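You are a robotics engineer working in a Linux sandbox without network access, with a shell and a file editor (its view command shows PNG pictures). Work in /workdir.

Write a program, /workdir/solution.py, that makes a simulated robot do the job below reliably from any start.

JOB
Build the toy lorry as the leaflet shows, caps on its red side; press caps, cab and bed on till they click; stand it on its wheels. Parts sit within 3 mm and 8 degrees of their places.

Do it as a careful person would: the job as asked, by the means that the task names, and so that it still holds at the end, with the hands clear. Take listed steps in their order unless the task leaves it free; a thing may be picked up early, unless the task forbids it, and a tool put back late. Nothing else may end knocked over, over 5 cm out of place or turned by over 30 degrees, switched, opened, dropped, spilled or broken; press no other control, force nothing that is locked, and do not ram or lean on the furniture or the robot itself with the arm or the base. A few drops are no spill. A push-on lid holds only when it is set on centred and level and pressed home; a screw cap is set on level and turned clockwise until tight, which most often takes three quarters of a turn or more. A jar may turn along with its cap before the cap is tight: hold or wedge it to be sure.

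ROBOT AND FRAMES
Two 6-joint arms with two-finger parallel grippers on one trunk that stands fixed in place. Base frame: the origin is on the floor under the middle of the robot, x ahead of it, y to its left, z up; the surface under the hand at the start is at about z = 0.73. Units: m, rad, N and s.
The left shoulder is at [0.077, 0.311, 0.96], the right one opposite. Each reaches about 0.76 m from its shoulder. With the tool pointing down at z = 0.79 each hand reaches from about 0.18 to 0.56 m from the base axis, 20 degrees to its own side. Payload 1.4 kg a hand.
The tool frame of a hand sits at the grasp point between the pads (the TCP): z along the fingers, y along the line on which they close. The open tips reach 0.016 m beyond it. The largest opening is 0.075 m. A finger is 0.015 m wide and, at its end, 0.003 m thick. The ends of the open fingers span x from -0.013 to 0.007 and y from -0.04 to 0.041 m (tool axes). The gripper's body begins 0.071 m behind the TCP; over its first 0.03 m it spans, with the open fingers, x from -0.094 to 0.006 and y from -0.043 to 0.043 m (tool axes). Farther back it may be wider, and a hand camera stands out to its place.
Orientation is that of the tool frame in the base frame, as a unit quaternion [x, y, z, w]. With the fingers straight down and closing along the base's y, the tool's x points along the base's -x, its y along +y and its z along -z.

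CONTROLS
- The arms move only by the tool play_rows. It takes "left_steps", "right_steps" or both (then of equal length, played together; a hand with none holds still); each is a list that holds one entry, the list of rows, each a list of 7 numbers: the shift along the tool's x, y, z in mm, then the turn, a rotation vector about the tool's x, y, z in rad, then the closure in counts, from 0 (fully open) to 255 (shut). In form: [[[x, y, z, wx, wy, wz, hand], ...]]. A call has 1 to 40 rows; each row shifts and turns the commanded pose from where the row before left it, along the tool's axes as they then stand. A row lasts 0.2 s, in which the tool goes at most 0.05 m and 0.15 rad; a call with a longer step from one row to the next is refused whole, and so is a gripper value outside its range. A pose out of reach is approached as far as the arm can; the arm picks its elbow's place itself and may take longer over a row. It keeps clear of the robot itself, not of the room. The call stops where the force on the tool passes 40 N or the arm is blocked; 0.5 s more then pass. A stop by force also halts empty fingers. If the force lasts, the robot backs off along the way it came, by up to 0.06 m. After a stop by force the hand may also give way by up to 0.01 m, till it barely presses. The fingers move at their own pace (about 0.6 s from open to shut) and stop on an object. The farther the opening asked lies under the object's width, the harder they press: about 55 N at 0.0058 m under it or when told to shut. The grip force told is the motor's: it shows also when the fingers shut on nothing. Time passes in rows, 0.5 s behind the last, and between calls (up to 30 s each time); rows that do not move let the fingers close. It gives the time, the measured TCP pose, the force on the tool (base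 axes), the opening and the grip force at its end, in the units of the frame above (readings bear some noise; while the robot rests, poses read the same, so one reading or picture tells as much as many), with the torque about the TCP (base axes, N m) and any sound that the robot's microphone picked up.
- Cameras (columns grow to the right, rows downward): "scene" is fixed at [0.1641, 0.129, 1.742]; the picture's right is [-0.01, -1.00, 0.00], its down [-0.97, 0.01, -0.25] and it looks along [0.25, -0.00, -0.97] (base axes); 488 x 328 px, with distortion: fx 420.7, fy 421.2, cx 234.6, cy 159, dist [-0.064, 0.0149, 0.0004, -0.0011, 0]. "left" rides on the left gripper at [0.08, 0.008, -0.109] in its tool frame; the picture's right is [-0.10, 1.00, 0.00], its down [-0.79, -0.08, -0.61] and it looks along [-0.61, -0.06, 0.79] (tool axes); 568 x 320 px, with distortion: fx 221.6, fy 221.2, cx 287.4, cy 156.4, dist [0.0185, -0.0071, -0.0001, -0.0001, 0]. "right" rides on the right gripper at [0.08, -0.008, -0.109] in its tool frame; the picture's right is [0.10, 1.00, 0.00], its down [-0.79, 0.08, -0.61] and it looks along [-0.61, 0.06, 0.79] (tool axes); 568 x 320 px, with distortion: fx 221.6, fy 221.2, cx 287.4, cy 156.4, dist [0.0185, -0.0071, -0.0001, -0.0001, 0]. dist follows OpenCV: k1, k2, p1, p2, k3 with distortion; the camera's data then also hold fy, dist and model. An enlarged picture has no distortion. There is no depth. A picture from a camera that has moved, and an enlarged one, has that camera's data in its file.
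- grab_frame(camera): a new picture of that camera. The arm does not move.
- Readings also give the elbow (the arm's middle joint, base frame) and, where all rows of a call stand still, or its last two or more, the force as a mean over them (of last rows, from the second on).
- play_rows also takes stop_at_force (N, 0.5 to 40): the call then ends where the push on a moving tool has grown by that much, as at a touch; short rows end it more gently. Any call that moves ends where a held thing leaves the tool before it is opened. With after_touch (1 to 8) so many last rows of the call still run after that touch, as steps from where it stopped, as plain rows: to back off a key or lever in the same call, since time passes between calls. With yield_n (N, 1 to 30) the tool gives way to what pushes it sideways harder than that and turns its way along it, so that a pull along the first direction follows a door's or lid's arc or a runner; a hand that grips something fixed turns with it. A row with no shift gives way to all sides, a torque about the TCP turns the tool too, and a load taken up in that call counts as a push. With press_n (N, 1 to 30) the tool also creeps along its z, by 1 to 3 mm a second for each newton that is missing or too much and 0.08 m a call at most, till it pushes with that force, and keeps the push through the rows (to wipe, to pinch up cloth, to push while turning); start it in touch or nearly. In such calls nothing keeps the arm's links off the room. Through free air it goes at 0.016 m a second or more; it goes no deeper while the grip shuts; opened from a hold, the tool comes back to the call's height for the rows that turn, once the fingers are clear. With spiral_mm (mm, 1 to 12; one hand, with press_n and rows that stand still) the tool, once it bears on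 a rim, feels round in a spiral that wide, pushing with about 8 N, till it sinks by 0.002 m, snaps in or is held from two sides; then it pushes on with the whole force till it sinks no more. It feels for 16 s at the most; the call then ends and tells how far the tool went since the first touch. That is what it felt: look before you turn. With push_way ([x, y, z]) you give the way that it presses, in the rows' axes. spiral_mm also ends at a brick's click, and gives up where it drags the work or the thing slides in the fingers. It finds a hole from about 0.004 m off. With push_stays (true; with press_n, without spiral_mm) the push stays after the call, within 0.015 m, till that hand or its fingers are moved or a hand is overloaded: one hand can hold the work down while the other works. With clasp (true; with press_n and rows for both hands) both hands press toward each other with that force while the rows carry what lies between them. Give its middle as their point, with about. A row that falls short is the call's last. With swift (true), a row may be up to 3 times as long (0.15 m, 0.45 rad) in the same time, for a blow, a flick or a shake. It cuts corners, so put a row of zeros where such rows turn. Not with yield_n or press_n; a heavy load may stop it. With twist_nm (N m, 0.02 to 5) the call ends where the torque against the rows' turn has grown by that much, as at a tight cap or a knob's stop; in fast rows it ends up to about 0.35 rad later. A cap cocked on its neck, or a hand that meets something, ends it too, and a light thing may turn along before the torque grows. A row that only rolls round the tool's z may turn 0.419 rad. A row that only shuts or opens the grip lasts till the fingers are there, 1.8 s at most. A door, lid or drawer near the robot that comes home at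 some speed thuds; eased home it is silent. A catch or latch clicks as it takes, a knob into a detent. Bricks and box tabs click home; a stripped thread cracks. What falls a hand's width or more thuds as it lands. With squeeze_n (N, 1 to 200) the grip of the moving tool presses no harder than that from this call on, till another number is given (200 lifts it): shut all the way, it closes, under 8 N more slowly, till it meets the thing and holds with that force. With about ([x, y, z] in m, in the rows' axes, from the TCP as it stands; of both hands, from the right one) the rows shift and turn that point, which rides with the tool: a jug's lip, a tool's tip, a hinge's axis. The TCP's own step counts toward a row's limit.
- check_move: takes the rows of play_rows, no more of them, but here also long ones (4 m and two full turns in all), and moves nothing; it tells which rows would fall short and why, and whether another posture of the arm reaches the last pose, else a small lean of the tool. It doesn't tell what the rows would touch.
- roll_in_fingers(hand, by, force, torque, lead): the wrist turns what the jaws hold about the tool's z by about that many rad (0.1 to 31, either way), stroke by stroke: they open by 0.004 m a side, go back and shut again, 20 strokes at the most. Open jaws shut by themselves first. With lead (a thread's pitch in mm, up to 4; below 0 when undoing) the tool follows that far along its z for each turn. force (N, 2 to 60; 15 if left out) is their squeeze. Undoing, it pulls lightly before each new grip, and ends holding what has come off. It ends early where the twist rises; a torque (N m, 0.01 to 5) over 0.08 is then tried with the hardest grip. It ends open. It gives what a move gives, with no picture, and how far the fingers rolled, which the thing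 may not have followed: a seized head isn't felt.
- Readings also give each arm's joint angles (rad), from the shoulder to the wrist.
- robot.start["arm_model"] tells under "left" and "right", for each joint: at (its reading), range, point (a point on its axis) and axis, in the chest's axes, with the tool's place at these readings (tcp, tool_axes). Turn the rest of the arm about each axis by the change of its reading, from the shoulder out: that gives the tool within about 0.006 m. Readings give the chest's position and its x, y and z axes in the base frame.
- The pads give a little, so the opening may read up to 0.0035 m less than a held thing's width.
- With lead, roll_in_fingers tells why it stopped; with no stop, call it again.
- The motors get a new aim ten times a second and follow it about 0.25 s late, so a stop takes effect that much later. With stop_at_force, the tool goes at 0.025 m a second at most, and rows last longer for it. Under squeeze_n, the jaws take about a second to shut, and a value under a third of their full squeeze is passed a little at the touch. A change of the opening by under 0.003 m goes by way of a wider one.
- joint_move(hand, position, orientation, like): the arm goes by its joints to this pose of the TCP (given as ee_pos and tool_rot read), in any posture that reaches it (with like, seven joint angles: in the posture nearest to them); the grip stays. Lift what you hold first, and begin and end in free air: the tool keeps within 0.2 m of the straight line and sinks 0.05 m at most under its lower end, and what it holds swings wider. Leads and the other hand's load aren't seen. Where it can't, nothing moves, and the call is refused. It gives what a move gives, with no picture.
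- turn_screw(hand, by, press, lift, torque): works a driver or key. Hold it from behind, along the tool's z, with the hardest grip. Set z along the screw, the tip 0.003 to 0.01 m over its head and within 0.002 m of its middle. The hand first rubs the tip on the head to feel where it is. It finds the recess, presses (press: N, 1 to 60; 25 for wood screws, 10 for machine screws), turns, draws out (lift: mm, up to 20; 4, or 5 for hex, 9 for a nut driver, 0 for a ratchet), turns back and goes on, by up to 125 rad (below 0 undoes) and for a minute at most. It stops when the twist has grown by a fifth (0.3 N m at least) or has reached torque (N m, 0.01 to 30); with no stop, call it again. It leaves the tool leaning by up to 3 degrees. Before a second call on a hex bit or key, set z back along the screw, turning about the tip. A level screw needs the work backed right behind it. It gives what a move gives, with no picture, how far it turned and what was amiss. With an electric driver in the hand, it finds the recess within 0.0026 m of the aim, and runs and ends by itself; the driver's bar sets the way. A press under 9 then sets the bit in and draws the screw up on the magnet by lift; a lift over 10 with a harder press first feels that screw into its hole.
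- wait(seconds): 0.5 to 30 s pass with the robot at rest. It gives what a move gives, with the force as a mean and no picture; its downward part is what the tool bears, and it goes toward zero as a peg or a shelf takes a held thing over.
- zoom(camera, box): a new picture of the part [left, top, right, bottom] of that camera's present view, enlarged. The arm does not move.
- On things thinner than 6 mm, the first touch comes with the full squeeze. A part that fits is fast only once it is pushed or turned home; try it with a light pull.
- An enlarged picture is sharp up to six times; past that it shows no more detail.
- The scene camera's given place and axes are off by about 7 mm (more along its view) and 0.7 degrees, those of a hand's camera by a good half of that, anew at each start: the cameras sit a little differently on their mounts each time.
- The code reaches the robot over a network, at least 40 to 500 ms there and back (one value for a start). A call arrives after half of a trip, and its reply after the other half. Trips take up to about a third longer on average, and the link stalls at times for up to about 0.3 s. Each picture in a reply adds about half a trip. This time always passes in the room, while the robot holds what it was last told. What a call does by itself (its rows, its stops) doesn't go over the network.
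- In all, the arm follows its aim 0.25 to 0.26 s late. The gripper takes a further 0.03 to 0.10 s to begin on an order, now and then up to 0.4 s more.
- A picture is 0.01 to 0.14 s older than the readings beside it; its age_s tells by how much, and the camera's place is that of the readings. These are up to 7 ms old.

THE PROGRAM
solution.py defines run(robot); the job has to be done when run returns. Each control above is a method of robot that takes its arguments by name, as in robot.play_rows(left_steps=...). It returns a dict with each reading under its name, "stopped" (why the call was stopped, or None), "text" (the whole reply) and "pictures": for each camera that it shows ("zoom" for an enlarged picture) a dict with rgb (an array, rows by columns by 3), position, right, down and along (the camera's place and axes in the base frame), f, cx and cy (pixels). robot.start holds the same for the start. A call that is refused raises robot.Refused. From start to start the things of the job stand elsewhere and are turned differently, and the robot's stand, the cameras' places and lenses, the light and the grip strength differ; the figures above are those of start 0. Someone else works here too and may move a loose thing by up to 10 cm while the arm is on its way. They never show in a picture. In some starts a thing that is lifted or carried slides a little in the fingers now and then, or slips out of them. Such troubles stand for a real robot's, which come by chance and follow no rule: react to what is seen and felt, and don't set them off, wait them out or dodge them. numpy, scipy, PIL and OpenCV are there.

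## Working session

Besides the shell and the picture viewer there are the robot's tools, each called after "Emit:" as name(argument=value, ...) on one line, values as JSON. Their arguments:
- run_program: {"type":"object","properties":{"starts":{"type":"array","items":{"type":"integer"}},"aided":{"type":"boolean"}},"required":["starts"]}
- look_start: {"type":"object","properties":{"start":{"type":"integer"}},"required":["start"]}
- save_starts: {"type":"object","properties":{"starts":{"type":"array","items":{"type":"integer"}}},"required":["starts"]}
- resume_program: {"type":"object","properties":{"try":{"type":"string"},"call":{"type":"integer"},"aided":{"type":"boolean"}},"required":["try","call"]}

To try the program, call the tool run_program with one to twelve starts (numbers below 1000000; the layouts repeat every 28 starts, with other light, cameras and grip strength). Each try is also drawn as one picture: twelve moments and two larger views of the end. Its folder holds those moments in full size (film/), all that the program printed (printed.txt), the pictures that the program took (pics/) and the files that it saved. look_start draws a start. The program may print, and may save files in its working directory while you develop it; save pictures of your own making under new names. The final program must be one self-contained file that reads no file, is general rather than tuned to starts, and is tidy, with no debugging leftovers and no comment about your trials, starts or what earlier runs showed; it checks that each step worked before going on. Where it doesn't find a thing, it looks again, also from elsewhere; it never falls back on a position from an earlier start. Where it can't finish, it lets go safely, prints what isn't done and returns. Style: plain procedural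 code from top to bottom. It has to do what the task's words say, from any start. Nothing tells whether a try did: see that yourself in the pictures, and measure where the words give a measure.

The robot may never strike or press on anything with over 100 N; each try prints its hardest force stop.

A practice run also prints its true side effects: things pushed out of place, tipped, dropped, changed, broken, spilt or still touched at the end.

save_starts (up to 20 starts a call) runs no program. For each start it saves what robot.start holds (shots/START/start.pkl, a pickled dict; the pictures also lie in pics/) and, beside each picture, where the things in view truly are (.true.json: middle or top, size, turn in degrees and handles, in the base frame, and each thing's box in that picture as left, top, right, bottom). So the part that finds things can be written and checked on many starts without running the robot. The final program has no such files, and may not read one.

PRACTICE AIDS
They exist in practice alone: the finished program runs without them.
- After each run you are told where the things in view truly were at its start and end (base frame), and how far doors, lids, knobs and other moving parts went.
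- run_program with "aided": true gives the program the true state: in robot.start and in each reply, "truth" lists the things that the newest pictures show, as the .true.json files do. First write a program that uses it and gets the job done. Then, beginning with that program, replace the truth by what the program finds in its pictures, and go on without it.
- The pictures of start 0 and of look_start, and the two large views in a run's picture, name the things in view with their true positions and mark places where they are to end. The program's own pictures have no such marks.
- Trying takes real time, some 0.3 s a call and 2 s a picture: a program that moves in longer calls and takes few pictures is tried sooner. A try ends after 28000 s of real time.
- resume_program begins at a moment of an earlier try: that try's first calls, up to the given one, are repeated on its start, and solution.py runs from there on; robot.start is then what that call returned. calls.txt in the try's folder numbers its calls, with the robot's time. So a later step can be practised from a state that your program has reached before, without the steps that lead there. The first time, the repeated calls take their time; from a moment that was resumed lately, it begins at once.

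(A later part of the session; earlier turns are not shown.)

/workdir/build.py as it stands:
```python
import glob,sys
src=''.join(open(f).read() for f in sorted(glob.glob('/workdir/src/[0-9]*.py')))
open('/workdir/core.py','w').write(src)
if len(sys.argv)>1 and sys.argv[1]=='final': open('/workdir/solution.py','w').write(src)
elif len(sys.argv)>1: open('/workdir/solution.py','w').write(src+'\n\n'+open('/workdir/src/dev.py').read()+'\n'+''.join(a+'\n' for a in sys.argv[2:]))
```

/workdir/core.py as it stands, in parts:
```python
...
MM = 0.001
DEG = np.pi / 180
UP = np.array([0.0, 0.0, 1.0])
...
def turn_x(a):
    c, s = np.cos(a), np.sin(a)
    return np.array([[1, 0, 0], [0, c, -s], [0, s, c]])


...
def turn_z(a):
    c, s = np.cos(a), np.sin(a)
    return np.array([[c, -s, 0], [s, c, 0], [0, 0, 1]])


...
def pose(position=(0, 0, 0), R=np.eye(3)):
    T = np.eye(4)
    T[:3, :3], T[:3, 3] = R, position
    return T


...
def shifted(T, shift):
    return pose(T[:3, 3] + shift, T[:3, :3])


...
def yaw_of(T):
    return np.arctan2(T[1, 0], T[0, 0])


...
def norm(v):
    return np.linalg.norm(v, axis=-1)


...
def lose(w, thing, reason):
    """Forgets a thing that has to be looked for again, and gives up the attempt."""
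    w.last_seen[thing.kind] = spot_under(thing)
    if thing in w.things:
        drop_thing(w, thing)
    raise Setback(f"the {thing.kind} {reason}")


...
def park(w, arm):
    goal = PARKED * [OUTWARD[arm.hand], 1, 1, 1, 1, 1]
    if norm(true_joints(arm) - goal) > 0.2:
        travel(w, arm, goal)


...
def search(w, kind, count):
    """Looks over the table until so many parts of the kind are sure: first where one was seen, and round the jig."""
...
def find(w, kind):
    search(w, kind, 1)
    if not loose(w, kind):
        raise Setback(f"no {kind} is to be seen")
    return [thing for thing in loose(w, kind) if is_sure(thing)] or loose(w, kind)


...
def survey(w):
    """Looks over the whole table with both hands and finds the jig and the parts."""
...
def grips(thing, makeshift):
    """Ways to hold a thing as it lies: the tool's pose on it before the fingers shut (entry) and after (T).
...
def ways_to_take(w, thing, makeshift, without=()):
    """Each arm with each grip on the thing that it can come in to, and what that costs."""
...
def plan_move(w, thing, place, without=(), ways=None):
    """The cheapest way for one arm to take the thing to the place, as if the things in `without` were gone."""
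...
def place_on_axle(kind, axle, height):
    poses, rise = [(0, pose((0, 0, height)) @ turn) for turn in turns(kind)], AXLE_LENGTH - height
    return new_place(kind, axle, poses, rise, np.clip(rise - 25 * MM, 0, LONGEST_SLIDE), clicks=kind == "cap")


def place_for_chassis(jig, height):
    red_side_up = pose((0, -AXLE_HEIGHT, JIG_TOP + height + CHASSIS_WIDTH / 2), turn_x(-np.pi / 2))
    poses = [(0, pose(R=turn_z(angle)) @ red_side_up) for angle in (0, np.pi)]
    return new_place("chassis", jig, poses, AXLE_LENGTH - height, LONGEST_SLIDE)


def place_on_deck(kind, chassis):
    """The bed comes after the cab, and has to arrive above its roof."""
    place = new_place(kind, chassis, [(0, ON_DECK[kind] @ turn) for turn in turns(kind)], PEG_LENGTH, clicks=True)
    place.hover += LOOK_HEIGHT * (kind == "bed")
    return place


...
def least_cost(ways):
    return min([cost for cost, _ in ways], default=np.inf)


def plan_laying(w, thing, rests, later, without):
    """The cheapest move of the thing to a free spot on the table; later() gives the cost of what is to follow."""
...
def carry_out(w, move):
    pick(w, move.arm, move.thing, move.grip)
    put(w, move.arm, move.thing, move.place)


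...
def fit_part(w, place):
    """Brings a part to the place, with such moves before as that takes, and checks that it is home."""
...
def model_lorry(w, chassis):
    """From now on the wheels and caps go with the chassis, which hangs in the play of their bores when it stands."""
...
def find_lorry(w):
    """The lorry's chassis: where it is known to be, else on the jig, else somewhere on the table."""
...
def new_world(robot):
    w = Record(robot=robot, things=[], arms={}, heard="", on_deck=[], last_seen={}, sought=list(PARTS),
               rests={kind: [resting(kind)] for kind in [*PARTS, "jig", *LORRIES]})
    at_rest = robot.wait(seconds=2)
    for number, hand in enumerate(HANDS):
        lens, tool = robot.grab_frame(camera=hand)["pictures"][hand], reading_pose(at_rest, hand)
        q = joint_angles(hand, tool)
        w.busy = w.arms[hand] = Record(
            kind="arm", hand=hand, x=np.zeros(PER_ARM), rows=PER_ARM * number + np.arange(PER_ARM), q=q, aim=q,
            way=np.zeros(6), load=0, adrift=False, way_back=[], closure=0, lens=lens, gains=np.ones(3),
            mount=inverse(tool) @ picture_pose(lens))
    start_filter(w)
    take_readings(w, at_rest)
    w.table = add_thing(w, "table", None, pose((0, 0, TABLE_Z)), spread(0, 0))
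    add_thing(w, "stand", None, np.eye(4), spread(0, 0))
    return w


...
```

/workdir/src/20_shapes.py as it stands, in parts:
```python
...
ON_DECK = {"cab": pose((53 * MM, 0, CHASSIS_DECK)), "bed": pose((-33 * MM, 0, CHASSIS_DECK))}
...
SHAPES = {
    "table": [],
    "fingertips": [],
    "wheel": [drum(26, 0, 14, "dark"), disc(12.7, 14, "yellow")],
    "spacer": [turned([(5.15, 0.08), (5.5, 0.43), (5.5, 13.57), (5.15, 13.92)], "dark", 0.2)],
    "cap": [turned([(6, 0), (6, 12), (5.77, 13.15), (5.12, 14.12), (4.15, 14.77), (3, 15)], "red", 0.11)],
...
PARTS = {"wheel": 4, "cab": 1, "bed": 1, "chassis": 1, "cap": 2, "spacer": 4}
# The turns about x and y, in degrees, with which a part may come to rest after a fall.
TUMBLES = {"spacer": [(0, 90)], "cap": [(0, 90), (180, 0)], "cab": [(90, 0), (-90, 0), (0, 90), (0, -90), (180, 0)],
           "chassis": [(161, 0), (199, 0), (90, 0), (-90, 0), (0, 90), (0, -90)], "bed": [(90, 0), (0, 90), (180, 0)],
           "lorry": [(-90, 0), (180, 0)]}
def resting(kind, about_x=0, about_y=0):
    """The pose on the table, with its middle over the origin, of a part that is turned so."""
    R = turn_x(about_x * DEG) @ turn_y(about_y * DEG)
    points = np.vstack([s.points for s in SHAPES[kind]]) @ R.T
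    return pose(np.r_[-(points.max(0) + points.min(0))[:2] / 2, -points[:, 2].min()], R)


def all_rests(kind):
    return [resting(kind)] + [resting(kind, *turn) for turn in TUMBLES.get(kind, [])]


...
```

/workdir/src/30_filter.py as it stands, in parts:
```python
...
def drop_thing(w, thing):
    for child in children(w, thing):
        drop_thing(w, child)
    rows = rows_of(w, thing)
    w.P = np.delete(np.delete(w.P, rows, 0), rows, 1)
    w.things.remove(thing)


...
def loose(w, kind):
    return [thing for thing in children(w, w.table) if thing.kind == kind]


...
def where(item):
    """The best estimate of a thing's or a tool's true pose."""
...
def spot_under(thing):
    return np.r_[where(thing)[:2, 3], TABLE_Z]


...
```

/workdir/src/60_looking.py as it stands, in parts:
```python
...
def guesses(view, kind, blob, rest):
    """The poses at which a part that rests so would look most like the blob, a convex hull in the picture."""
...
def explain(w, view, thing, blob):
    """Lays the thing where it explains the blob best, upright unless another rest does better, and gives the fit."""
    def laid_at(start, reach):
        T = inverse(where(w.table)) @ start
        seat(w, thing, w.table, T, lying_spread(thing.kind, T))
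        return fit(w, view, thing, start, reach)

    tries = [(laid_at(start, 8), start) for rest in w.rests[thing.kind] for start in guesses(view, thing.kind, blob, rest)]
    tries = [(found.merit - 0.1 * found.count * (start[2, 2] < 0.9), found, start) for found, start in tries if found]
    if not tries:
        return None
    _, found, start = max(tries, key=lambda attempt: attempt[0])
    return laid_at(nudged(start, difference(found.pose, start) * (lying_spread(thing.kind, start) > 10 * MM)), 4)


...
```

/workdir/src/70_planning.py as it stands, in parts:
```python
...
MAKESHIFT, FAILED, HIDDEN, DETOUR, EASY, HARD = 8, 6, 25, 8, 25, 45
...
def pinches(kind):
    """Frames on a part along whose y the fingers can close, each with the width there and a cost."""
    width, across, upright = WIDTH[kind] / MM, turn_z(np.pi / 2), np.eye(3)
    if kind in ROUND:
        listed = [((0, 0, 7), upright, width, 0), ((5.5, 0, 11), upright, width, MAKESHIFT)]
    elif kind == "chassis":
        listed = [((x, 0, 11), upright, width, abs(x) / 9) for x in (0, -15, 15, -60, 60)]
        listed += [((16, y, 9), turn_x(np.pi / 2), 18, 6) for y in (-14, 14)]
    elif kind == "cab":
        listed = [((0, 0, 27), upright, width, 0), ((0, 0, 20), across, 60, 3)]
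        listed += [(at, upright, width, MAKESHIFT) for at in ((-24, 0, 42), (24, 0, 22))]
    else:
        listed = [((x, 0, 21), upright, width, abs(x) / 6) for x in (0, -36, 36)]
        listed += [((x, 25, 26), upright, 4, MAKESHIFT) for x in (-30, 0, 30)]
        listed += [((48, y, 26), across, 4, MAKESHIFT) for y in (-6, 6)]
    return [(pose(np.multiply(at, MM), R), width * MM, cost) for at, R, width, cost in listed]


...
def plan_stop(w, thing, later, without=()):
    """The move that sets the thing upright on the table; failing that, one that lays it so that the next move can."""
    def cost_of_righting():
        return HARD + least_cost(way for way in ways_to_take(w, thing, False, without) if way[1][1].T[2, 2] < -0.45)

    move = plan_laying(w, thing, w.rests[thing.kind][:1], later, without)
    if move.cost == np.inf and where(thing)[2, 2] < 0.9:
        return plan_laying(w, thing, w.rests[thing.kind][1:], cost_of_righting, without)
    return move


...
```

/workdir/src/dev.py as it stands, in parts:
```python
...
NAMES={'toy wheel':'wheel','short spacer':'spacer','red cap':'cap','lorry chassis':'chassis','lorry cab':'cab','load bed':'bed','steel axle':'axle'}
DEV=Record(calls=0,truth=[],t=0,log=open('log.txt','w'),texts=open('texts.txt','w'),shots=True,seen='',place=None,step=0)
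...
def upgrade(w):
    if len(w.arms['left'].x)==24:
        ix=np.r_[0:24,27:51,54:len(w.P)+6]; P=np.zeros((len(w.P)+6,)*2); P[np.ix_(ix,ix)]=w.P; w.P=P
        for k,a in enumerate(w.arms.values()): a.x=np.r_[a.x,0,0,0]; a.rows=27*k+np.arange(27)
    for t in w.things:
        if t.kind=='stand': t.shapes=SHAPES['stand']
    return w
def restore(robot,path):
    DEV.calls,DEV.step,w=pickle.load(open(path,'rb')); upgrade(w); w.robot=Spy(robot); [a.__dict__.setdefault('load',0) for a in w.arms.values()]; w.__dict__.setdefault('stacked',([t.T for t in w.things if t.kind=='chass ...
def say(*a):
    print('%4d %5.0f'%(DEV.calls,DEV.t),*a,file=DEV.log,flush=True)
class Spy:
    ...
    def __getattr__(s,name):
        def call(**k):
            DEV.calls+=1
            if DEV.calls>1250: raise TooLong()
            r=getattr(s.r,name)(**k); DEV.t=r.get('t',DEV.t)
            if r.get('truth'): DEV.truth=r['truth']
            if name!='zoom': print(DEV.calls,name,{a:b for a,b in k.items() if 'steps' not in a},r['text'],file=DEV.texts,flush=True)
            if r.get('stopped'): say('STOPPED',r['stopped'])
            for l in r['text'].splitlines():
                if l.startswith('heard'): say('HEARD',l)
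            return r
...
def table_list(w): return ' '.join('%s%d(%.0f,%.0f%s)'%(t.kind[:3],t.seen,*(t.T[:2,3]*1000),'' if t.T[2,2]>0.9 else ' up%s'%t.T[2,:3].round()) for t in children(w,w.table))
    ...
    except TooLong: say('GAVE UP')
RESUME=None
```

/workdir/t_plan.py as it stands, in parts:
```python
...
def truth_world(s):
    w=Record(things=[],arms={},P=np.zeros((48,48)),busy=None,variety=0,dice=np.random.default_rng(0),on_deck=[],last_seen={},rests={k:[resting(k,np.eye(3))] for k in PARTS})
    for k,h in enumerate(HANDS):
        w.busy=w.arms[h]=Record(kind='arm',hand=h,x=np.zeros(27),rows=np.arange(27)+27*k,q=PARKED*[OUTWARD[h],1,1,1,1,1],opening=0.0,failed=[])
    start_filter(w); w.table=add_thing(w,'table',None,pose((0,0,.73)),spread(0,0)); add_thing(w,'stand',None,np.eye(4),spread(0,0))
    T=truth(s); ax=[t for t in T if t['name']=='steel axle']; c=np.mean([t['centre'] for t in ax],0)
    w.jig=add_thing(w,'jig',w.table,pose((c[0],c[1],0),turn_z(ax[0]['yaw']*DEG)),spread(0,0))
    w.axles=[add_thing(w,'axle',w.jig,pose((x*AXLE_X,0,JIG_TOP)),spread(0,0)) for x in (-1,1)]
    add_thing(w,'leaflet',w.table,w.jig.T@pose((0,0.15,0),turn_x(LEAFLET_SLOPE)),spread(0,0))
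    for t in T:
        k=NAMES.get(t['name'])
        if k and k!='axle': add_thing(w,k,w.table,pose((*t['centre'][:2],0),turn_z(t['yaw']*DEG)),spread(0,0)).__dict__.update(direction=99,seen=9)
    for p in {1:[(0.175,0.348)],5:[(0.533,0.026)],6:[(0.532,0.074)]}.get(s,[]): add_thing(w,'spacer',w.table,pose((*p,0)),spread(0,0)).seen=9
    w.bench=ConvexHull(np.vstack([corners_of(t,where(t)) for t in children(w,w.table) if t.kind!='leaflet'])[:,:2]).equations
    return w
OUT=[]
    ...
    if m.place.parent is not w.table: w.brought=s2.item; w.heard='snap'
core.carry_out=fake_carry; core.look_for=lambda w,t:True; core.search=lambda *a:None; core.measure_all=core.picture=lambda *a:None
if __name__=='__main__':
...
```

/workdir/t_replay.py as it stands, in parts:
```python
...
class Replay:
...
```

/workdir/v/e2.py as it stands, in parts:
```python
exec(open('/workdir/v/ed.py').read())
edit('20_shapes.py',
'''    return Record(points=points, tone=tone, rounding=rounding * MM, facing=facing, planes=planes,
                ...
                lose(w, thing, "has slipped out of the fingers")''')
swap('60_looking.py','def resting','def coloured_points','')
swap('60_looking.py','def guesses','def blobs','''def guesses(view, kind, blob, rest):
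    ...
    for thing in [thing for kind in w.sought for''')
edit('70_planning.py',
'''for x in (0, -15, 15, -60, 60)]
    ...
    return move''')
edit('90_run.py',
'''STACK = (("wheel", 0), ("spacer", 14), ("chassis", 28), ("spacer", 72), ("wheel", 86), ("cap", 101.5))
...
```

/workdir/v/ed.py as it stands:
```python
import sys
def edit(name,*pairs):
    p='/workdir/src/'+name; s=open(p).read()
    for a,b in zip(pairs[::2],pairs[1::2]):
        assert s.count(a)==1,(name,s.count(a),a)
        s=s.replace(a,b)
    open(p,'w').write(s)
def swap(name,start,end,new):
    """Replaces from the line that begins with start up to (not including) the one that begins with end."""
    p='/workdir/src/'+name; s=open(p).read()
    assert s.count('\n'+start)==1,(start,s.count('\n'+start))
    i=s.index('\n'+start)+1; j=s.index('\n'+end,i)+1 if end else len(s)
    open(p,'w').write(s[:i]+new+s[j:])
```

```bash
cd /workdir && cat > v/e3.py <<'EOF'
exec(open('/workdir/v/ed.py').read())
edit('60_looking.py','''    tries = [(laid_at(start, 8), start) for rest in w.rests[thing.kind] for start in guesses(view, thing.kind, blob, rest)]
    tries = [(found.merit - 0.1 * found.count * (start[2, 2] < 0.9), found, start) for found, start in tries if found]
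    if not tries:
        return None
    _, found, start = max(tries, key=lambda attempt: attempt[0])
''','''    starts = [start for rest in w.rests[thing.kind] for start in guesses(view, thing.kind, blob, rest)]
    fits = [(found, start) for start in starts if (found := laid_at(start, 8))]
    if not fits:
        return None
    found, start = max(fits, key=lambda fitted: fitted[0].merit - 0.1 * fitted[0].count * (fitted[1][2, 2] < 0.9))
''')
edit('dev.py','''        if t.kind=='stand': t.shapes=SHAPES['stand']
''','''        if t.kind=='stand': t.shapes=SHAPES['stand']
        t.__dict__.setdefault('support',1)
    w.__dict__.setdefault('sought',list(PARTS)); w.__dict__.setdefault('setbacks',0)
''')
EOF
python3 v/e3.py && python3 build.py dev && python3 --version && sed -i "s/rests={k:\[resting(k,np.eye(3))\] for k in PARTS})/setbacks=0,sought=list(PARTS),rests={k:[resting(k)] for k in PARTS})/" t_plan.py && cat > v/sv.py <<'EOF'
exec(open('/workdir/t_replay.py').read())
for run in sys.argv[1:]:
    d='/workdir/runs/'+run
    old=[l for l in open(d+'/log.txt') if 'SURVEY' in l][0]; n=int(old.split()[0])
    DEV.log=open('/dev/null','w'); DEV.shots=False
    w=restore(Replay(d,n+3),d+'/w0003.pkl'); t0=time.time()
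    try: survey(w)
    except Stop: pass
    print(old.strip()[18:]); print(table_list(w),'%.0fs'%(time.time()-t0))
EOF
export OMP_NUM_THREADS=1; (python3 v/sv.py 038_start20 038_start23 038_start24 038_start41 > v/o1.txt 2>&1 &  python3 v/sv.py 038_start43 038_start36 038_start46 038_start39 > v/o2.txt 2>&1; wait); cat v/o1.txt v/o2.txt
```

```text
Python 3.13.15
e14(641,-5) whe16(485,161) cab20(398,7) bed10(262,-307) jig18(538,-99) cha13(404,-315) whe14(625,-123) lea0(688,-165 up[0. 1. 0.]) whe6(671,329) cap5(362,-250) cap5(185,-121) spa9(533,80) spa10(448,-100) spa6(740,76) spa7(753,-26)
whe14(641,-5) whe16(485,161) cab20(398,7) bed10(262,-307) jig18(538,-99) cha13(404,-315) whe14(625,-123) lea0(688,-164 up[0. 1. 0.]) whe6(671,329) cap5(362,-250) cap5(185,-121) spa9(533,80) spa10(448,-100) spa6(740,76) spa7(753,-26) 9s
e14(329,-136) cab12(409,-432) jig16(500,60) whe12(410,179) whe10(320,227) bed9(302,-304) cha15(490,-265) whe12(555,288) lea0(636,45 up[0. 1. 0.]) cap7(416,-128) cap5(281,-206) spa7(579,-56) spa5(396,456) spa5(225,191)
whe14(329,-136) cab12(409,-432) jig16(500,60) whe12(410,179) whe10(320,227) bed9(302,-304) cha15(490,-265) whe12(555,288) lea0(636,45 up[0. 1. 0.]) cap7(416,-128) cap5(282,-206) spa7(579,-56) spa5(396,456) spa5(225,191) 9s
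e14(242,-22) cab10(260,-335) bed16(547,-246) cha18(345,-43) jig20(449,-41) whe12(397,266) whe16(354,103) whe8(245,318) lea0(624,-11 up[0. 1. 0.]) cap5(414,-176) cap5(322,-320) spa5(428,376) spa6(411,152) spa6(520,185) spa3(196,-168)
whe14(242,-22) cab10(260,-335) bed16(547,-245) cha18(345,-43) jig20(449,-41) whe12(397,266) whe16(353,103) whe8(245,318) lea0(624,-11 up[0. 1. 0.]) cap5(414,-176) cap5(322,-320) spa5(428,376) spa6(411,152) spa3(197,-170) spa6(520,185) spa2(289,-313) 10s
e16(302,-35) cab10(302,-234) jig18(449,-90) whe10(369,240) whe16(360,125) whe11(199,8) bed12(509,-361) cha17(491,144) lea0(592,-30 up[0. 1. 0.]) cap6(358,-129) spa10(410,19) spa5(284,-98) cap3(366,-350) spa5(317,341) spa7(622,231) spa1(716,509)
whe16(302,-35) cab10(302,-234) jig18(449,-90) whe10(369,240) whe16(360,125) whe11(199,8) bed12(509,-361) cha17(491,144) lea0(592,-30 up[0. 1. 0.]) cap6(358,-129) spa10(410,19) spa5(284,-98) cap3(366,-350) spa5(317,341) spa7(622,231) spa1(716,509) 10s
b16(549,-69) bed20(482,79) jig18(600,111) whe10(512,474) whe12(456,336) whe14(415,248) cha18(345,61) lea0(695,96 up[0. 1. 0.]) cap5(603,-92) cap7(323,-59) spa6(528,301) spa5(389,352) spa7(437,186) spa3(344,175) whe6(714,386) spa1(274,434)
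cab16(549,-68) bed20(482,79) jig18(600,111) whe10(512,473) whe12(456,335) whe14(414,248) cha19(345,61) lea0(695,96 up[0. 1. 0.]) cap5(603,-92) cap7(323,-59) spa6(528,301) spa5(389,352) spa7(437,186) spa3(344,175) whe6(714,386) spa1(274,433) 10s
e14(725,88) whe20(470,94) cha18(499,-71) jig16(649,12) whe12(458,311) cab11(442,-459) whe14(582,235) lea0(809,-47 up[-0.  1.  0.]) cap9(584,-170) cap9(412,66) spa9(598,162) bed15(520,-281) spa6(414,416) spa7(458,242) spa6(509,184)
whe14(725,88) whe20(470,94) cha18(499,-71) jig16(649,11) whe12(458,311) cab11(442,-459) whe14(582,235) lea0(809,-48 up[0. 1. 0.]) cap9(584,-171) cap9(412,66) spa9(598,162) bed15(520,-281) spa6(414,416) spa7(458,242) spa6(509,184) 10s
e14(387,-228) cab18(472,-137) bed10(309,-356) cha20(395,-18) jig18(549,-90) whe14(413,314) whe14(575,223) whe18(445,144) lea0(693,-225 up[-0.  1.  0.]) spa6(711,175) spa6(612,-11) spa9(424,71) cap4(544,-267) cap6(492,-361) spa5(621,23)
whe14(387,-228) cab18(472,-137) bed10(309,-356) cha20(395,-18) jig18(549,-90) whe14(413,314) whe14(575,223) whe18(445,144) lea0(693,-225 up[-0.  1.  0.]) spa6(711,175) spa6(612,-11) spa9(424,71) cap4(544,-267) cap6(492,-361) spa5(621,23) 8s
e14(510,-232) whe17(405,-122) cab16(507,-26) cha20(375,2) jig14(593,41) whe12(337,135) whe10(212,192) lea0(741,61 up[-0.  1.  0.]) spa9(548,161) spa8(455,124) spa5(196,52) cap7(629,-101) bed5(772,-243) cap4(697,-333) spa4(369,334)
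whe14(510,-232) whe17(405,-122) cab16(507,-26) cha20(375,2) jig14(593,41) whe12(337,135) whe10(212,192) lea0(741,61 up[-0.  1.  0.]) spa9(548,161) spa8(455,124) spa5(196,52) cap7(629,-101) bed5(772,-243) cap4(697,-333) spa4(369,334) 9s
```

```bash
cd /workdir && cat > src/tumble.py <<'EOF'
SCEN={(649,12):[('cab',[(90,0)]),('chassis',[(0,90),(161,0)]),('spacer',[(0,90)])],
      (549,-90):[('cab',[(0,-90)]),('chassis',[(0,-90),(-90,0)]),('cap',[(0,90)])],
      (593,41):[('cab',[(-90,0),(180,0)]),('chassis',[(0,90),(90,0)])],
      (500,60):[('bed',[(90,0)]),('cab',[(0,90)])]}
def truth_line(kind): return [(np.array(t['centre'])*1000,t['tilt'],t['yaw']) for t in DEV.truth if NAMES.get(t['name'])==kind]
def scenario(w):
    key=[k for k in SCEN if norm(w.jig.T[:2,3]/MM-k)<25]
    return SCEN[key[0]] if key else []
def tumble_one(w,number):
    if number>=len(scenario(w)): return
    kind,seq=scenario(w)[number]
    if not hasattr(w,'tq') or w.tq[0]!=number: w.tq=(number,list(seq))
    while w.tq[1]:
        turn=w.tq[1].pop(0)
        things=find(w,kind)
        t=max(things,key=lambda t:(t.T[2,2]<0.9,-least_cost(ways_to_take(w,t,False))))
        m=plan_laying(w,t,[resting(kind,*turn)],lambda:0,[])
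        say('TUMBLE',kind,turn,'cost',m.cost)
        if m.cost==np.inf: return
        w.rests[kind]=all_rests(kind)
        carry_out(w,m); T=where(t); w.last_seen[kind]=spot_under(t); drop_thing(w,t); park(w,w.busy)
        search(w,kind,PARTS[kind])
        say('LAID',T[:3,3]/MM,T[2,:3],'FOUND',[(x.T[:3,3]/MM,x.T[2,:3],x.seen,x.direction,x.support) for x in loose(w,kind)],'TRUE',truth_line(kind))
def forget_lorry(w):
    if w.setbacks==0:
        c=find_lorry(w); park(w,w.busy); say('FORGET',c.T[:3,3]/MM,yaw_of(c.T)/DEG); lose(w,c,'is forgotten')
    c=find_lorry(w); say('REFOUND',c.T[:3,3]/MM,yaw_of(c.T)/DEG,c.T[2,:3],truth_line('chassis'))
_steps0=_steps
def _steps():
    s=_steps0()
    return s[:2]+[('t',tumble_one,k) for k in range(3)]+s[2:-2]+[('f',forget_lorry),s[-2],('f',forget_lorry),s[-1]]
leaflet_steps=_steps
EOF
sed -i 's/if DEV.calls>1250: raise TooLong()/if DEV.calls>LIMIT: raise TooLong()/; s/^RESUME=None/RESUME=None; LIMIT=1250/' src/dev.py
sed -i "s/def table_list(w): .*/def table_list(w): return ' '.join('%s%d(%.0f,%.0f%s)'%(t.kind[:3],t.seen,*(t.T[:2,3]*1000),'' if t.T[2,2]>0.9 or t.kind=='leaflet' else ' up%s'%t.T[2,:3].round(1)) for t in children(w,w.table))/" src/dev.py
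cat > v/tp.py <<'EOF'
import sys; sys.path.insert(0,'/workdir')
from t_plan import *
s=int(sys.argv[1])
for kind in sys.argv[2:]:
  for turn in TUMBLES[kind]:
    w=truth_world(s); t0=time.time(); OUT.clear(); w.rests[kind]=all_rests(kind); w.brought,w.heard=None,''
    t=loose(w,kind)[0]; t.T=pose(t.T[:3,3],turn_z(1.0))@resting(kind,*turn)
    for o in loose(w,kind)[1:]: drop_thing(w,o)
    if kind in ON_DECK:
        c=loose(w,'chassis')[0]; c.T=shifted(c.T,0.0155*UP); model_lorry(w,c); place=place_on_deck(kind,c)
    else: place=place_for_chassis(w.jig,0.028) if kind=='chassis' else place_on_axle(kind,w.axles[0],0.014 if kind=='spacer' else 0.1015)
    try: fit_part(w,place)
    except Setback as e: OUT.append('FAIL(%s)'%e)
    print(kind,turn,' '.join(OUT),'%.0fs'%(time.time()-t0),flush=True)
EOF
export OMP_NUM_THREADS=1; (timeout 550 python3 v/tp.py 8 cab bed cap spacer > v/o1.txt 2>&1 & timeout 550 python3 v/tp.py 8 chassis > v/o2.txt 2>&1; wait); cat v/o1.txt v/o2.txt
```

```text
cab (90, 0) cab>T(0.44,0.05):R56/l20 cab>T(0.45,0.23):L34/l55 cab:L3/l30 54s
cab (-90, 0) cab:R24/l55 0s
cab (0, 90) cab>T(0.42,0.23):R33/l30 cab:L4/l30 8s
cab (0, -90) cab:R11/l32 0s
cab (180, 0) cab>T(0.42,0.20):R59/l30 cab>T(0.42,0.08):L23/l32 cab:R2/l20 53s
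bed (90, 0) FAIL(no hand can bring a bed to its place) 60s
bed (0, 90) bed>T(0.42,-0.21):R49/l20 bed:R11/l30 60s
bed (180, 0) bed>T(0.45,0.21):R60/l30 bed:L12/l30 61s
cap (0, 90) cap:L13/l10 0s
cap (180, 0) FAIL(no hand can bring a cap to its place) 24s
spacer (0, 90) spa:L13/l20 0s
chassis (161, 0) cha:R21/l27 2s
chassis (199, 0) cha:R21/l27 0s
chassis (90, 0) cha>T(0.44,-0.17):R66w/l45 cha:R23/l60 270s
```

```bash
cd /workdir; pgrep -af "v/tp.py"; cat v/o2.txt; cat > v/prof.py <<'EOF'
import sys; sys.path.insert(0,'/workdir')
from t_plan import *
import cProfile,pstats
w=truth_world(8); kind='chassis'; w.rests[kind]=all_rests(kind)
t=loose(w,kind)[0]
for turn in [(0,0)]+TUMBLES[kind]:
    t.T=pose((*t.T[:2,3],0),turn_z(1.0))@resting(kind,*turn)
    t0=time.time(); g=grips(t,False); t1=time.time(); ways=ways_to_take(w,t,False); t2=time.time()
    m=plan_move(w,t,place_for_chassis(w.jig,0.028),[],ways)
    print(turn,len(g),len(ways),'%.2f %.2f %.2f'%(t1-t0,t2-t1,time.time()-t2),least_cost(ways),m.cost)
EOF
OMP_NUM_THREADS=1 python3 v/prof.py
```

```text
chassis (161, 0) cha:R21/l27 2s
chassis (199, 0) cha:R21/l27 0s
chassis (90, 0) cha>T(0.44,-0.17):R66w/l45 cha:R23/l60 270s
(0, 0) 170 40 0.02 0.15 0.25 0.6616083620658856 17.771734339938217
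(161, 0) 110 104 0.02 0.25 0.62 3.3292033893186717 20.623541201272694
(199, 0) 110 21 0.02 0.09 0.09 3.563727760987863 20.868846450448473
(90, 0) 1840 21 0.06 0.76 0.00 6.696577556645879 inf
(-90, 0) 1856 28 0.06 0.77 0.00 6.6885257419435336 inf
(0, 90) 210 25 0.03 0.20 0.00 4.626686372924443 inf
(0, -90) 210 30 0.02 0.21 0.00 1.8590567764943413 inf
```

```bash
cd /workdir && cat > v/e4.py <<'EOF'
exec(open('/workdir/v/ed.py').read())
edit('20_shapes.py','"cap": [(0, 90), (180, 0)], ','"cap": [(0, 90)], ')
edit('70_planning.py','''        return HARD + least_cost(way for way''','''        return least_cost(way for way''',
'''        return plan_laying(w, thing, w.rests[thing.kind][1:], cost_of_righting, without)
''','''        move = plan_laying(w, thing, w.rests[thing.kind][1:], cost_of_righting, without)
        move.cost += HARD
''',
'''        listed += [((x, 25, 26), upright, 4, MAKESHIFT)''','''        listed += [((0, y, 14), turn_x(np.pi / 2), 28, 6) for y in (-22, 22)]
        listed += [((x, 25, 26), upright, 4, MAKESHIFT)''')
EOF
python3 v/e4.py && sed -i "s/(500,60):\[('bed',\[(90,0)\]),('cab',\[(0,90)\])\]/(500,60):[('bed',[(0,90),(90,0)]),('cab',[(0,90)])]/" src/tumble.py && python3 build.py dev && export OMP_NUM_THREADS=1 && (timeout 400 python3 v/tp.py 8 bed > v/o1.txt 2>&1 & timeout 400 python3 t_plan.py 1 8 20 24 15 > v/o2.txt 2>&1; wait); cat v/o1.txt v/o2.txt
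```

```text
bed (90, 0) bed>T(0.44,0.08):R66w/l40 bed:L20w/l60 38s
bed (0, 90) bed>T(0.42,0.06):R50/l20 bed:L12/l30 38s
bed (180, 0) bed>T(0.44,0.06):R62/l30 bed:L13/l30 37s
Traceback (most recent call last):
  File "/workdir/t_plan.py", line 30, in <module>
    try: step(w,*d)
         ~~~~^^^^^^
  File "/workdir/core.py", line 2178, in stand_lorry
    chassis = find_lorry(w)
  File "/workdir/core.py", line 2164, in find_lorry
    w.sought, w.rests[kind], w.last_seen[kind] = [kind, "bed"], all_rests(kind), w.last_seen["chassis"]
                                                                                 ~~~~~~~~~~~^^^^^^^^^^^
KeyError: 'chassis'
```

```bash
cd /workdir && sed -i 's/^core.carry_out=fake_carry;/core.shows_as_lorry=lambda w,c:(model_lorry(w,c),True)[1]; core.carry_out=fake_carry;/' t_plan.py && export OMP_NUM_THREADS=1 && (timeout 500 python3 t_plan.py 1 8 20 > v/o1.txt 2>&1 & timeout 500 python3 t_plan.py 24 15 13 > v/o2.txt 2>&1; wait); cat v/o1.txt v/o2.txt; python3 build.py dev "exec(open('/workdir/src/tumble.py').read())" "LIMIT=1500" && python3 - <<'EOF'
s=open('/workdir/solution.py').read().replace("exec(open('/workdir/src/tumble.py').read())",open('/workdir/src/tumble.py').read())
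open('/workdir/solution.py','w').write(s); compile(s,'s','exec')
EOF
```

```text
1 spa>T(0.38,-0.02):L32w/l25 spa>T(0.32,0.03):L26w/l28 whe:L5/l40 whe:L3/l20 spa:L2/l20 spa:L2/l20 cha:R24/l10 spa:L2/l20 spa:L1/l20 whe:L1/l20 whe:L1/l20 cap:L1/l20 cap:R2/l20 cha>T(0.32,-0.03):R28w/l87 cab:R2/l10 bed:R4/l10 117s
8 whe>T(0.42,0.00):L44w/l53 whe:L5/l45 whe:R6/l45 spa:L6/l45 spa:R7/l45 cha:R18/l20 spa:L6/l45 spa:L9/l54 whe:L6/l45 whe:L11/l50 cap:L6/l45 cap:R6/l45 cha>T(0.48,0.00):R21/l90 cab:R1/l20 bed:R2/l30 68s
Traceback (most recent call last):
  File "/workdir/t_plan.py", line 30, in <module>
    try: step(w,*d)
         ~~~~^^^^^^
  File "/workdir/core.py", line 2178, in stand_lorry
    chassis = find_lorry(w)
  File "/workdir/core.py", line 2157, in find_lorry
    if w.stacked is not None:
       ^^^^^^^^^
AttributeError: 'Record' object has no attribute 'stacked'
24 whe:R3/l20 whe:R3/l20 spa:R2/l30 spa:L3/l30 cha>T(0.32,0.05):L33/l20 cha:L22/l10 spa:L1/l20 spa:R8/l20 whe:L2/l20 whe:L3/l30 cap:R2/l20 cap:R1/l20 cha>T(0.29,0.00):L28w/l87 cab:R2/l10 bed:R3/l20 90s
15 whe:L4/l30 whe:L5/l40 spa:L2/l30 spa:L4/l30 cha:R20/l20 spa:L3/l30 spa:L4/l30 whe:L2/l30 whe:L6/l45 cap:L2/l30 cap:R8/l45 bed>T(0.38,0.00):L36/l20 cha>T(0.43,0.17):L25/l86 cab:R3/l30 bed:L2/l20 113s
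13 whe:R3/l20 whe:R3/l20 spa:R3/l20 spa:R2/l20 cha:L24/l10 spa:L2/l20 spa:L4/l30 whe:L1/l20 whe:R8/l20 cap:R1/l20 cap:R1/l20 cha>T(0.32,0.05):L28w/l87 cab:R2/l20 bed:R1/l20 54s
```

```bash
cd /workdir && python3 - <<'EOF'
exec(open('/workdir/v/ed.py').read())
edit('90_run.py','''heard="", on_deck=[], last_seen={}, sought=list(PARTS),''','''heard="", stacked=None, on_deck=[], last_seen={}, sought=list(PARTS),''')
EOF
cat > bt.sh <<'EOF'
python3 build.py dev "$(cat src/tumble.py)" "LIMIT=1500" "$@"
EOF
sh bt.sh && python3 -c "compile(open('/workdir/solution.py').read(),'s','exec')" && cp core.py v/core_039.py && (cat src/dev.py; echo; cat src/tumble.py) > v/dev_039.py && awk 'length>120{print FILENAME": "FNR}' src/[0-9]*.py
```

```text
(no output)
```

Emit:
run_program(starts=[64,74,67,51,43,41], aided=true)

```text
start 64: the program ran to its end; ended at 867 s after 612 calls; force stops 0; side effects: none; picture: runs/039_start64/film.png
truly, at the start (base frame, m): lorry chassis middle [0.499, -0.071, 0.742], turned -164.0 degrees; steel axle middle [0.65, 0.065, 0.799], turned -90.0 degrees; toy wheel middle [0.583, 0.233, 0.737], turned 107.0 degrees; short spacer middle [0.416, 0.414, 0.737], turned 90.0 degrees; toy wheel middle [0.726, 0.086, 0.737], turned -104.0 degrees; short spacer middle [0.46, 0.24, 0.737], turned -13.0 degrees; steel axle middle [0.65, -0.045, 0.799], turned -90.0 degrees; toy wheel middle [0.471, 0.093, 0.737], turned 16.0 degrees; short spacer middle [0.51, 0.182, 0.737], turned 107.0 degrees; toy wheel middle [0.46, 0.309, 0.737], turned -50.0 degrees; short spacer middle [0.599, 0.161, 0.737], turned -140.0 degrees; red cap middle [0.413, 0.066, 0.737], turned 79.0 degrees; red cap middle [0.583, -0.171, 0.737],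 turned -178.0 degrees; lorry cab middle [0.44, -0.457, 0.755], turned -149.0 degrees; load bed middle [0.519, -0.28, 0.744], turned 21.0 degrees
truly, at the end (base frame, m): lorry chassis middle [0.483, -0.002, 0.758], turned -91.0 degrees; steel axle middle [0.483, -0.057, 0.755], turned 89.0 degrees; toy wheel middle [0.527, -0.058, 0.756], turned -91.0 degrees; short spacer middle [0.453, -0.057, 0.755], turned -91.0 degrees; toy wheel middle [0.44, 0.053, 0.756], turned 89.0 degrees; short spacer middle [0.454, 0.053, 0.755], turned 89.0 degrees; steel axle middle [0.484, 0.052, 0.755], turned 89.0 degrees; toy wheel middle [0.528, 0.052, 0.756], turned -91.0 degrees; short spacer middle [0.513, -0.058, 0.755], turned -91.0 degrees; toy wheel middle [0.439, -0.056, 0.756], turned 89.0 degrees; short spacer middle [0.514, 0.052, 0.755], turned 89.0 degrees; red cap middle [0.425, -0.056, 0.755], turned -91.0 degrees; red cap middle [0.426, 0.053, 0.755], turned 89.0 degrees; lorry cab middle [0.482, -0.056, 0.789], turned -91.0 degrees; load bed middle [0.484, 0.03, 0.778], turned 89.0 degrees
Setback: the chassis is forgotten.
Setback: the chassis is forgotten.
The lorry is built and stands on its wheels.

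start 74: the program ran to its end; ended at 922 s after 611 calls; force stops 0; side effects: none; picture: runs/039_start74/film.png
truly, at the start (base frame, m): lorry chassis middle [0.395, -0.018, 0.742], turned 7.0 degrees; toy wheel middle [0.576, 0.222, 0.737], turned 12.0 degrees; short spacer middle [0.712, 0.174, 0.737], turned 56.0 degrees; toy wheel middle [0.388, -0.228, 0.737], turned -177.0 degrees; short spacer middle [0.621, 0.022, 0.737], turned -91.0 degrees; steel axle middle [0.55, -0.145, 0.799], turned -90.0 degrees; toy wheel middle [0.446, 0.142, 0.737], turned -147.0 degrees; toy wheel middle [0.414, 0.312, 0.737], turned 149.0 degrees; short spacer middle [0.425, 0.07, 0.737], turned -57.0 degrees; red cap middle [0.544, -0.267, 0.737], turned 123.0 degrees; red cap middle [0.492, -0.36, 0.737], turned 136.0 degrees; lorry cab middle [0.473, -0.137, 0.755], turned 92.0 degrees; load bed middle [0.31, -0.356, 0.744], turned -62.0 degrees
truly, at the end (base frame, m): lorry chassis middle [0.386, 0.047, 0.758], turned -91.0 degrees; steel axle middle [0.385, 0.102, 0.755], turned 89.0 degrees; toy wheel middle [0.34, -0.008, 0.756], turned 89.0 degrees; short spacer middle [0.356, 0.102, 0.755], turned 89.0 degrees; toy wheel middle [0.428, -0.008, 0.756], turned -91.0 degrees; short spacer middle [0.355, -0.008, 0.755], turned -91.0 degrees; steel axle middle [0.384, -0.008, 0.755], turned 89.0 degrees; toy wheel middle [0.429, 0.102, 0.756], turned -91.0 degrees; short spacer middle [0.415, 0.102, 0.755], turned 89.0 degrees; toy wheel middle [0.341, 0.102, 0.756], turned -91.0 degrees; short spacer middle [0.414, -0.008, 0.755], turned -90.0 degrees; red cap middle [0.326, -0.007, 0.755], turned -91.0 degrees; red cap middle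 [0.327, 0.103, 0.755], turned -91.0 degrees; lorry cab middle [0.397, 0.044, 0.799], turned -1.0 degrees; load bed middle [0.31, -0.356, 0.744], turned -62.0 degrees
Setback: the chassis is forgotten.
Setback: the chassis is not where it stood.
Setback: no hand can stand the lorry up.
Setback: no hand can stand the lorry up.
Setback: no hand can stand the lorry up.
Setback: no hand can stand the lorry up.
Setback: no hand can stand the lorry up.
Setback: no hand can stand the lorry up.
Setback: no hand can stand the lorry up.
Not done: press the cab on; f; press the bed on.

start 67: the program ran to its end; ended at 1431 s after 876 calls; force stops 0; side effects: none; picture: runs/039_start67/film.png
truly, at the start (base frame, m): lorry chassis middle [0.375, 0.002, 0.742], turned 58.0 degrees; steel axle middle [0.555, 0.081, 0.799], turned -45.0 degrees; toy wheel middle [0.511, -0.23, 0.737], turned -128.0 degrees; short spacer middle [0.548, 0.162, 0.737], turned 88.0 degrees; toy wheel middle [0.213, 0.19, 0.737], turned -145.0 degrees; steel axle middle [0.633, 0.004, 0.799], turned -45.0 degrees; toy wheel middle [0.406, -0.121, 0.737], turned -105.0 degrees; short spacer middle [0.456, 0.124, 0.737], turned 170.0 degrees; toy wheel middle [0.337, 0.134, 0.737], turned 64.0 degrees; short spacer middle [0.369, 0.333, 0.737], turned 176.0 degrees; red cap middle [0.697, -0.33, 0.737], turned 163.0 degrees; red cap middle [0.629, -0.099, 0.737], turned -18.0 degrees; lorry cab middle [0.508, -0.025, 0.755], turned -22.0 degrees; load bed middle [0.775, -0.242, 0.744], turned 60.0 degrees
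truly, at the end (base frame, m): lorry chassis middle [0.41, -0.011, 0.758], turned -31.0 degrees; steel axle middle [0.363, 0.017, 0.755], turned -32.0 degrees; toy wheel middle [0.435, -0.076, 0.756], turned 149.0 degrees; short spacer middle [0.472, -0.014, 0.755], turned -31.0 degrees; toy wheel middle [0.34, -0.02, 0.756], turned -31.0 degrees; short spacer middle [0.347, -0.008, 0.755], turned -32.0 degrees; steel axle middle [0.457, -0.038, 0.755], turned -31.0 degrees; toy wheel middle [0.48, -0.001, 0.756], turned 149.0 degrees; short spacer middle [0.378, 0.042, 0.755], turned 148.0 degrees; toy wheel middle [0.386, 0.055, 0.756], turned -31.0 degrees; short spacer middle [0.442, -0.064, 0.755], turned 149.0 degrees; red cap middle [0.332, -0.032, 0.755], turned 148.0 degrees; red cap middle [0.427, -0.089, 0.755], turned -31.0 degrees; lorry cab middle [0.455, -0.038, 0.789], turned -31.0 degrees; load bed middle [0.382, 0.006, 0.778], turned 149.0 degrees; small enamel tin middle [0.389, 0.658, 0.766], turned -45.0 degrees
Setback: the chassis is forgotten.
Setback: the chassis is forgotten.
The lorry is built and stands on its wheels.

start 51: the program ran to its end; ended at 1725 s after 880 calls; force stops 0; side effects: none; picture: runs/039_start51/film.png
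truly, at the start (base frame, m): lorry chassis middle [0.489, -0.263, 0.742], turned 3.0 degrees; steel axle middle [0.5, 0.115, 0.799], turned -90.0 degrees; toy wheel middle [0.329, -0.135, 0.737], turned 101.0 degrees; short spacer middle [0.397, 0.455, 0.737], turned -79.0 degrees; toy wheel middle [0.321, 0.226, 0.737], turned 160.0 degrees; short spacer middle [0.226, 0.191, 0.737], turned -114.0 degrees; steel axle middle [0.5, 0.005, 0.799], turned -90.0 degrees; toy wheel middle [0.556, 0.288, 0.737], turned 69.0 degrees; short spacer middle [0.535, 0.113, 0.737], turned 130.0 degrees; toy wheel middle [0.411, 0.178, 0.737], turned 94.0 degrees; short spacer middle [0.579, -0.056, 0.737], turned -19.0 degrees; red cap middle [0.282, -0.205, 0.737], turned -157.0 degrees; red cap middle [0.416, -0.127, 0.737], turned 47.0 degrees; lorry cab middle [0.409, -0.429, 0.755], turned -63.0 degrees; load bed middle [0.302, -0.302, 0.744], turned 81.0 degrees
truly, at the end (base frame, m): lorry chassis middle [0.444, -0.199, 0.758], turned -59.0 degrees; steel axle middle [0.471, -0.247, 0.755], turned 121.0 degrees; toy wheel middle [0.379, -0.174, 0.756], turned -59.0 degrees; short spacer middle [0.391, -0.167, 0.755], turned 121.0 degrees; toy wheel middle [0.509, -0.224, 0.756], turned 121.0 degrees; short spacer middle [0.497, -0.232, 0.755], turned -61.0 degrees; steel axle middle [0.416, -0.151, 0.755], turned 121.0 degrees; toy wheel middle [0.434, -0.269, 0.756], turned -59.0 degrees; short spacer middle [0.446, -0.262, 0.755], turned 121.0 degrees; toy wheel middle [0.454, -0.129, 0.756], turned -60.0 degrees; short spacer middle [0.441, -0.137, 0.755], turned -60.0 degrees; red cap middle [0.421, -0.277, 0.756], turned 121.0 degrees; red cap middle [0.366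, -0.181, 0.756], turned -59.0 degrees; lorry cab middle [0.471, -0.244, 0.789], turned -59.0 degrees; load bed middle [0.427, -0.171, 0.778], turned 121.0 degrees
Setback: the fingers missed the spacer.
Setback: the spacer does not show under the fingers.
Setback: stopped in row 6 (left hand): the held thing left the tool; the commanded pose is now the measured one.
Setback: the spacer is not where it was.
Setback: the spacer is not where it was.
Setback: the chassis is forgotten.
Setback: the chassis is forgotten.
Setback: the bed does not show under the fingers.
The lorry is built and stands on its wheels.

start 43: the program ran to its end; ended at 1129 s after 639 calls; force stops 0; side effects: none; picture: runs/039_start43/film.png
truly, at the start (base frame, m): lorry chassis middle [0.345, 0.061, 0.742], turned 98.0 degrees; steel axle middle [0.6, 0.165, 0.799], turned -90.0 degrees; toy wheel middle [0.513, 0.471, 0.737], turned 42.0 degrees; short spacer middle [0.344, 0.174, 0.737], turned -61.0 degrees; toy wheel middle [0.457, 0.334, 0.737], turned -57.0 degrees; short spacer middle [0.528, 0.299, 0.737], turned 4.0 degrees; steel axle middle [0.6, 0.055, 0.799], turned -90.0 degrees; toy wheel middle [0.415, 0.246, 0.737], turned 107.0 degrees; short spacer middle [0.437, 0.185, 0.737], turned 130.0 degrees; toy wheel middle [0.715, 0.384, 0.737], turned -45.0 degrees; short spacer middle [0.39, 0.35, 0.737], turned 135.0 degrees; red cap middle [0.323, -0.059, 0.737], turned -8.0 degrees; red cap middle [0.602, -0.093, 0.737], turned 55.0 degrees; lorry cab middle [0.549, -0.069, 0.755], turned -99.0 degrees; load bed middle [0.482, 0.079, 0.744], turned 114.0 degrees
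truly, at the end (base frame, m): lorry chassis middle [0.365, 0.027, 0.758], turned 89.0 degrees; steel axle middle [0.365, 0.082, 0.755], turned -91.0 degrees; toy wheel middle [0.409, 0.081, 0.756], turned -91.0 degrees; short spacer middle [0.394, -0.029, 0.755], turned -91.0 degrees; toy wheel middle [0.321, 0.082, 0.756], turned -91.0 degrees; short spacer middle [0.336, 0.082, 0.755], turned -91.0 degrees; steel axle middle [0.364, -0.028, 0.755], turned -91.0 degrees; toy wheel middle [0.32, -0.028, 0.756], turned 89.0 degrees; short spacer middle [0.334, -0.028, 0.755], turned 89.0 degrees; toy wheel middle [0.408, -0.029, 0.756], turned -91.0 degrees; short spacer middle [0.395, 0.081, 0.755], turned 89.0 degrees; red cap middle [0.422, -0.029, 0.755], turned -97.0 degrees; lorry cab middle [0.366, 0.08, 0.789], turned 89.0 degrees; load bed middle [0.365, -0.006, 0.778], turned 89.0 degrees
Setback: the chassis is forgotten.
Setback: the chassis is forgotten.
The lorry is built and stands on its wheels.

start 41: the program ran to its end; ended at 863 s after 528 calls; force stops 0; side effects: none; picture: runs/039_start41/film.png
truly, at the start (base frame, m): lorry chassis middle [0.492, 0.143, 0.742], turned -132.0 degrees; steel axle middle [0.45, -0.035, 0.799], turned -90.0 degrees; toy wheel middle [0.37, 0.238, 0.737], turned -11.0 degrees; short spacer middle [0.623, 0.23, 0.737], turned 90.0 degrees; toy wheel middle [0.304, -0.035, 0.737], turned -104.0 degrees; short spacer middle [0.318, 0.339, 0.737], turned -167.0 degrees; steel axle middle [0.45, -0.145, 0.799], turned -90.0 degrees; toy wheel middle [0.201, 0.007, 0.737], turned -176.0 degrees; short spacer middle [0.285, -0.099, 0.737], turned -148.0 degrees; toy wheel middle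 [0.361, 0.124, 0.737], turned -132.0 degrees; short spacer middle [0.411, 0.018, 0.737], turned -177.0 degrees; red cap middle [0.367, -0.349, 0.737], turned 73.0 degrees; red cap middle [0.359, -0.13, 0.737], turned 50.0 degrees; lorry cab middle [0.304, -0.233, 0.755], turned -62.0 degrees; load bed middle [0.51, -0.361, 0.744], turned 151.0 degrees; leaflet middle [0.693, -0.036, 0.863], turned -94.0 degrees
truly, at the end (base frame, m): lorry chassis middle [0.319, 0.058, 0.758], turned 60.0 degrees; steel axle middle [0.347, 0.105, 0.755], turned -120.0 degrees; toy wheel middle [0.33, -0.012, 0.756], turned -120.0 degrees; short spacer middle [0.317, -0.005, 0.755], turned 60.0 degrees; toy wheel middle [0.254, 0.032, 0.756], turned -120.0 degrees; short spacer middle [0.373, 0.09, 0.755], turned 60.0 degrees; steel axle middle [0.292, 0.01, 0.755], turned -120.0 degrees; toy wheel middle [0.385, 0.083, 0.756], turned -121.0 degrees; short spacer middle [0.266, 0.025, 0.755], turned -120.0 degrees; toy wheel middle [0.309, 0.127, 0.756], turned -120.0 degrees; short spacer middle [0.321, 0.12, 0.755], turned 60.0 degrees; red cap middle [0.397, 0.076, 0.755], turned 60.0 degrees; red cap middle [0.342, -0.019, 0.755], turned 60.0 degrees; lorry cab middle [0.345, 0.104, 0.789], turned 60.0 degrees; load bed middle [0.302, 0.03, 0.778], turned -120.0 degrees
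Setback: the hand does not get to the wheel.
Setback: the chassis is forgotten.
Setback: the chassis is forgotten.
The lorry is built and stands on its wheels.
```

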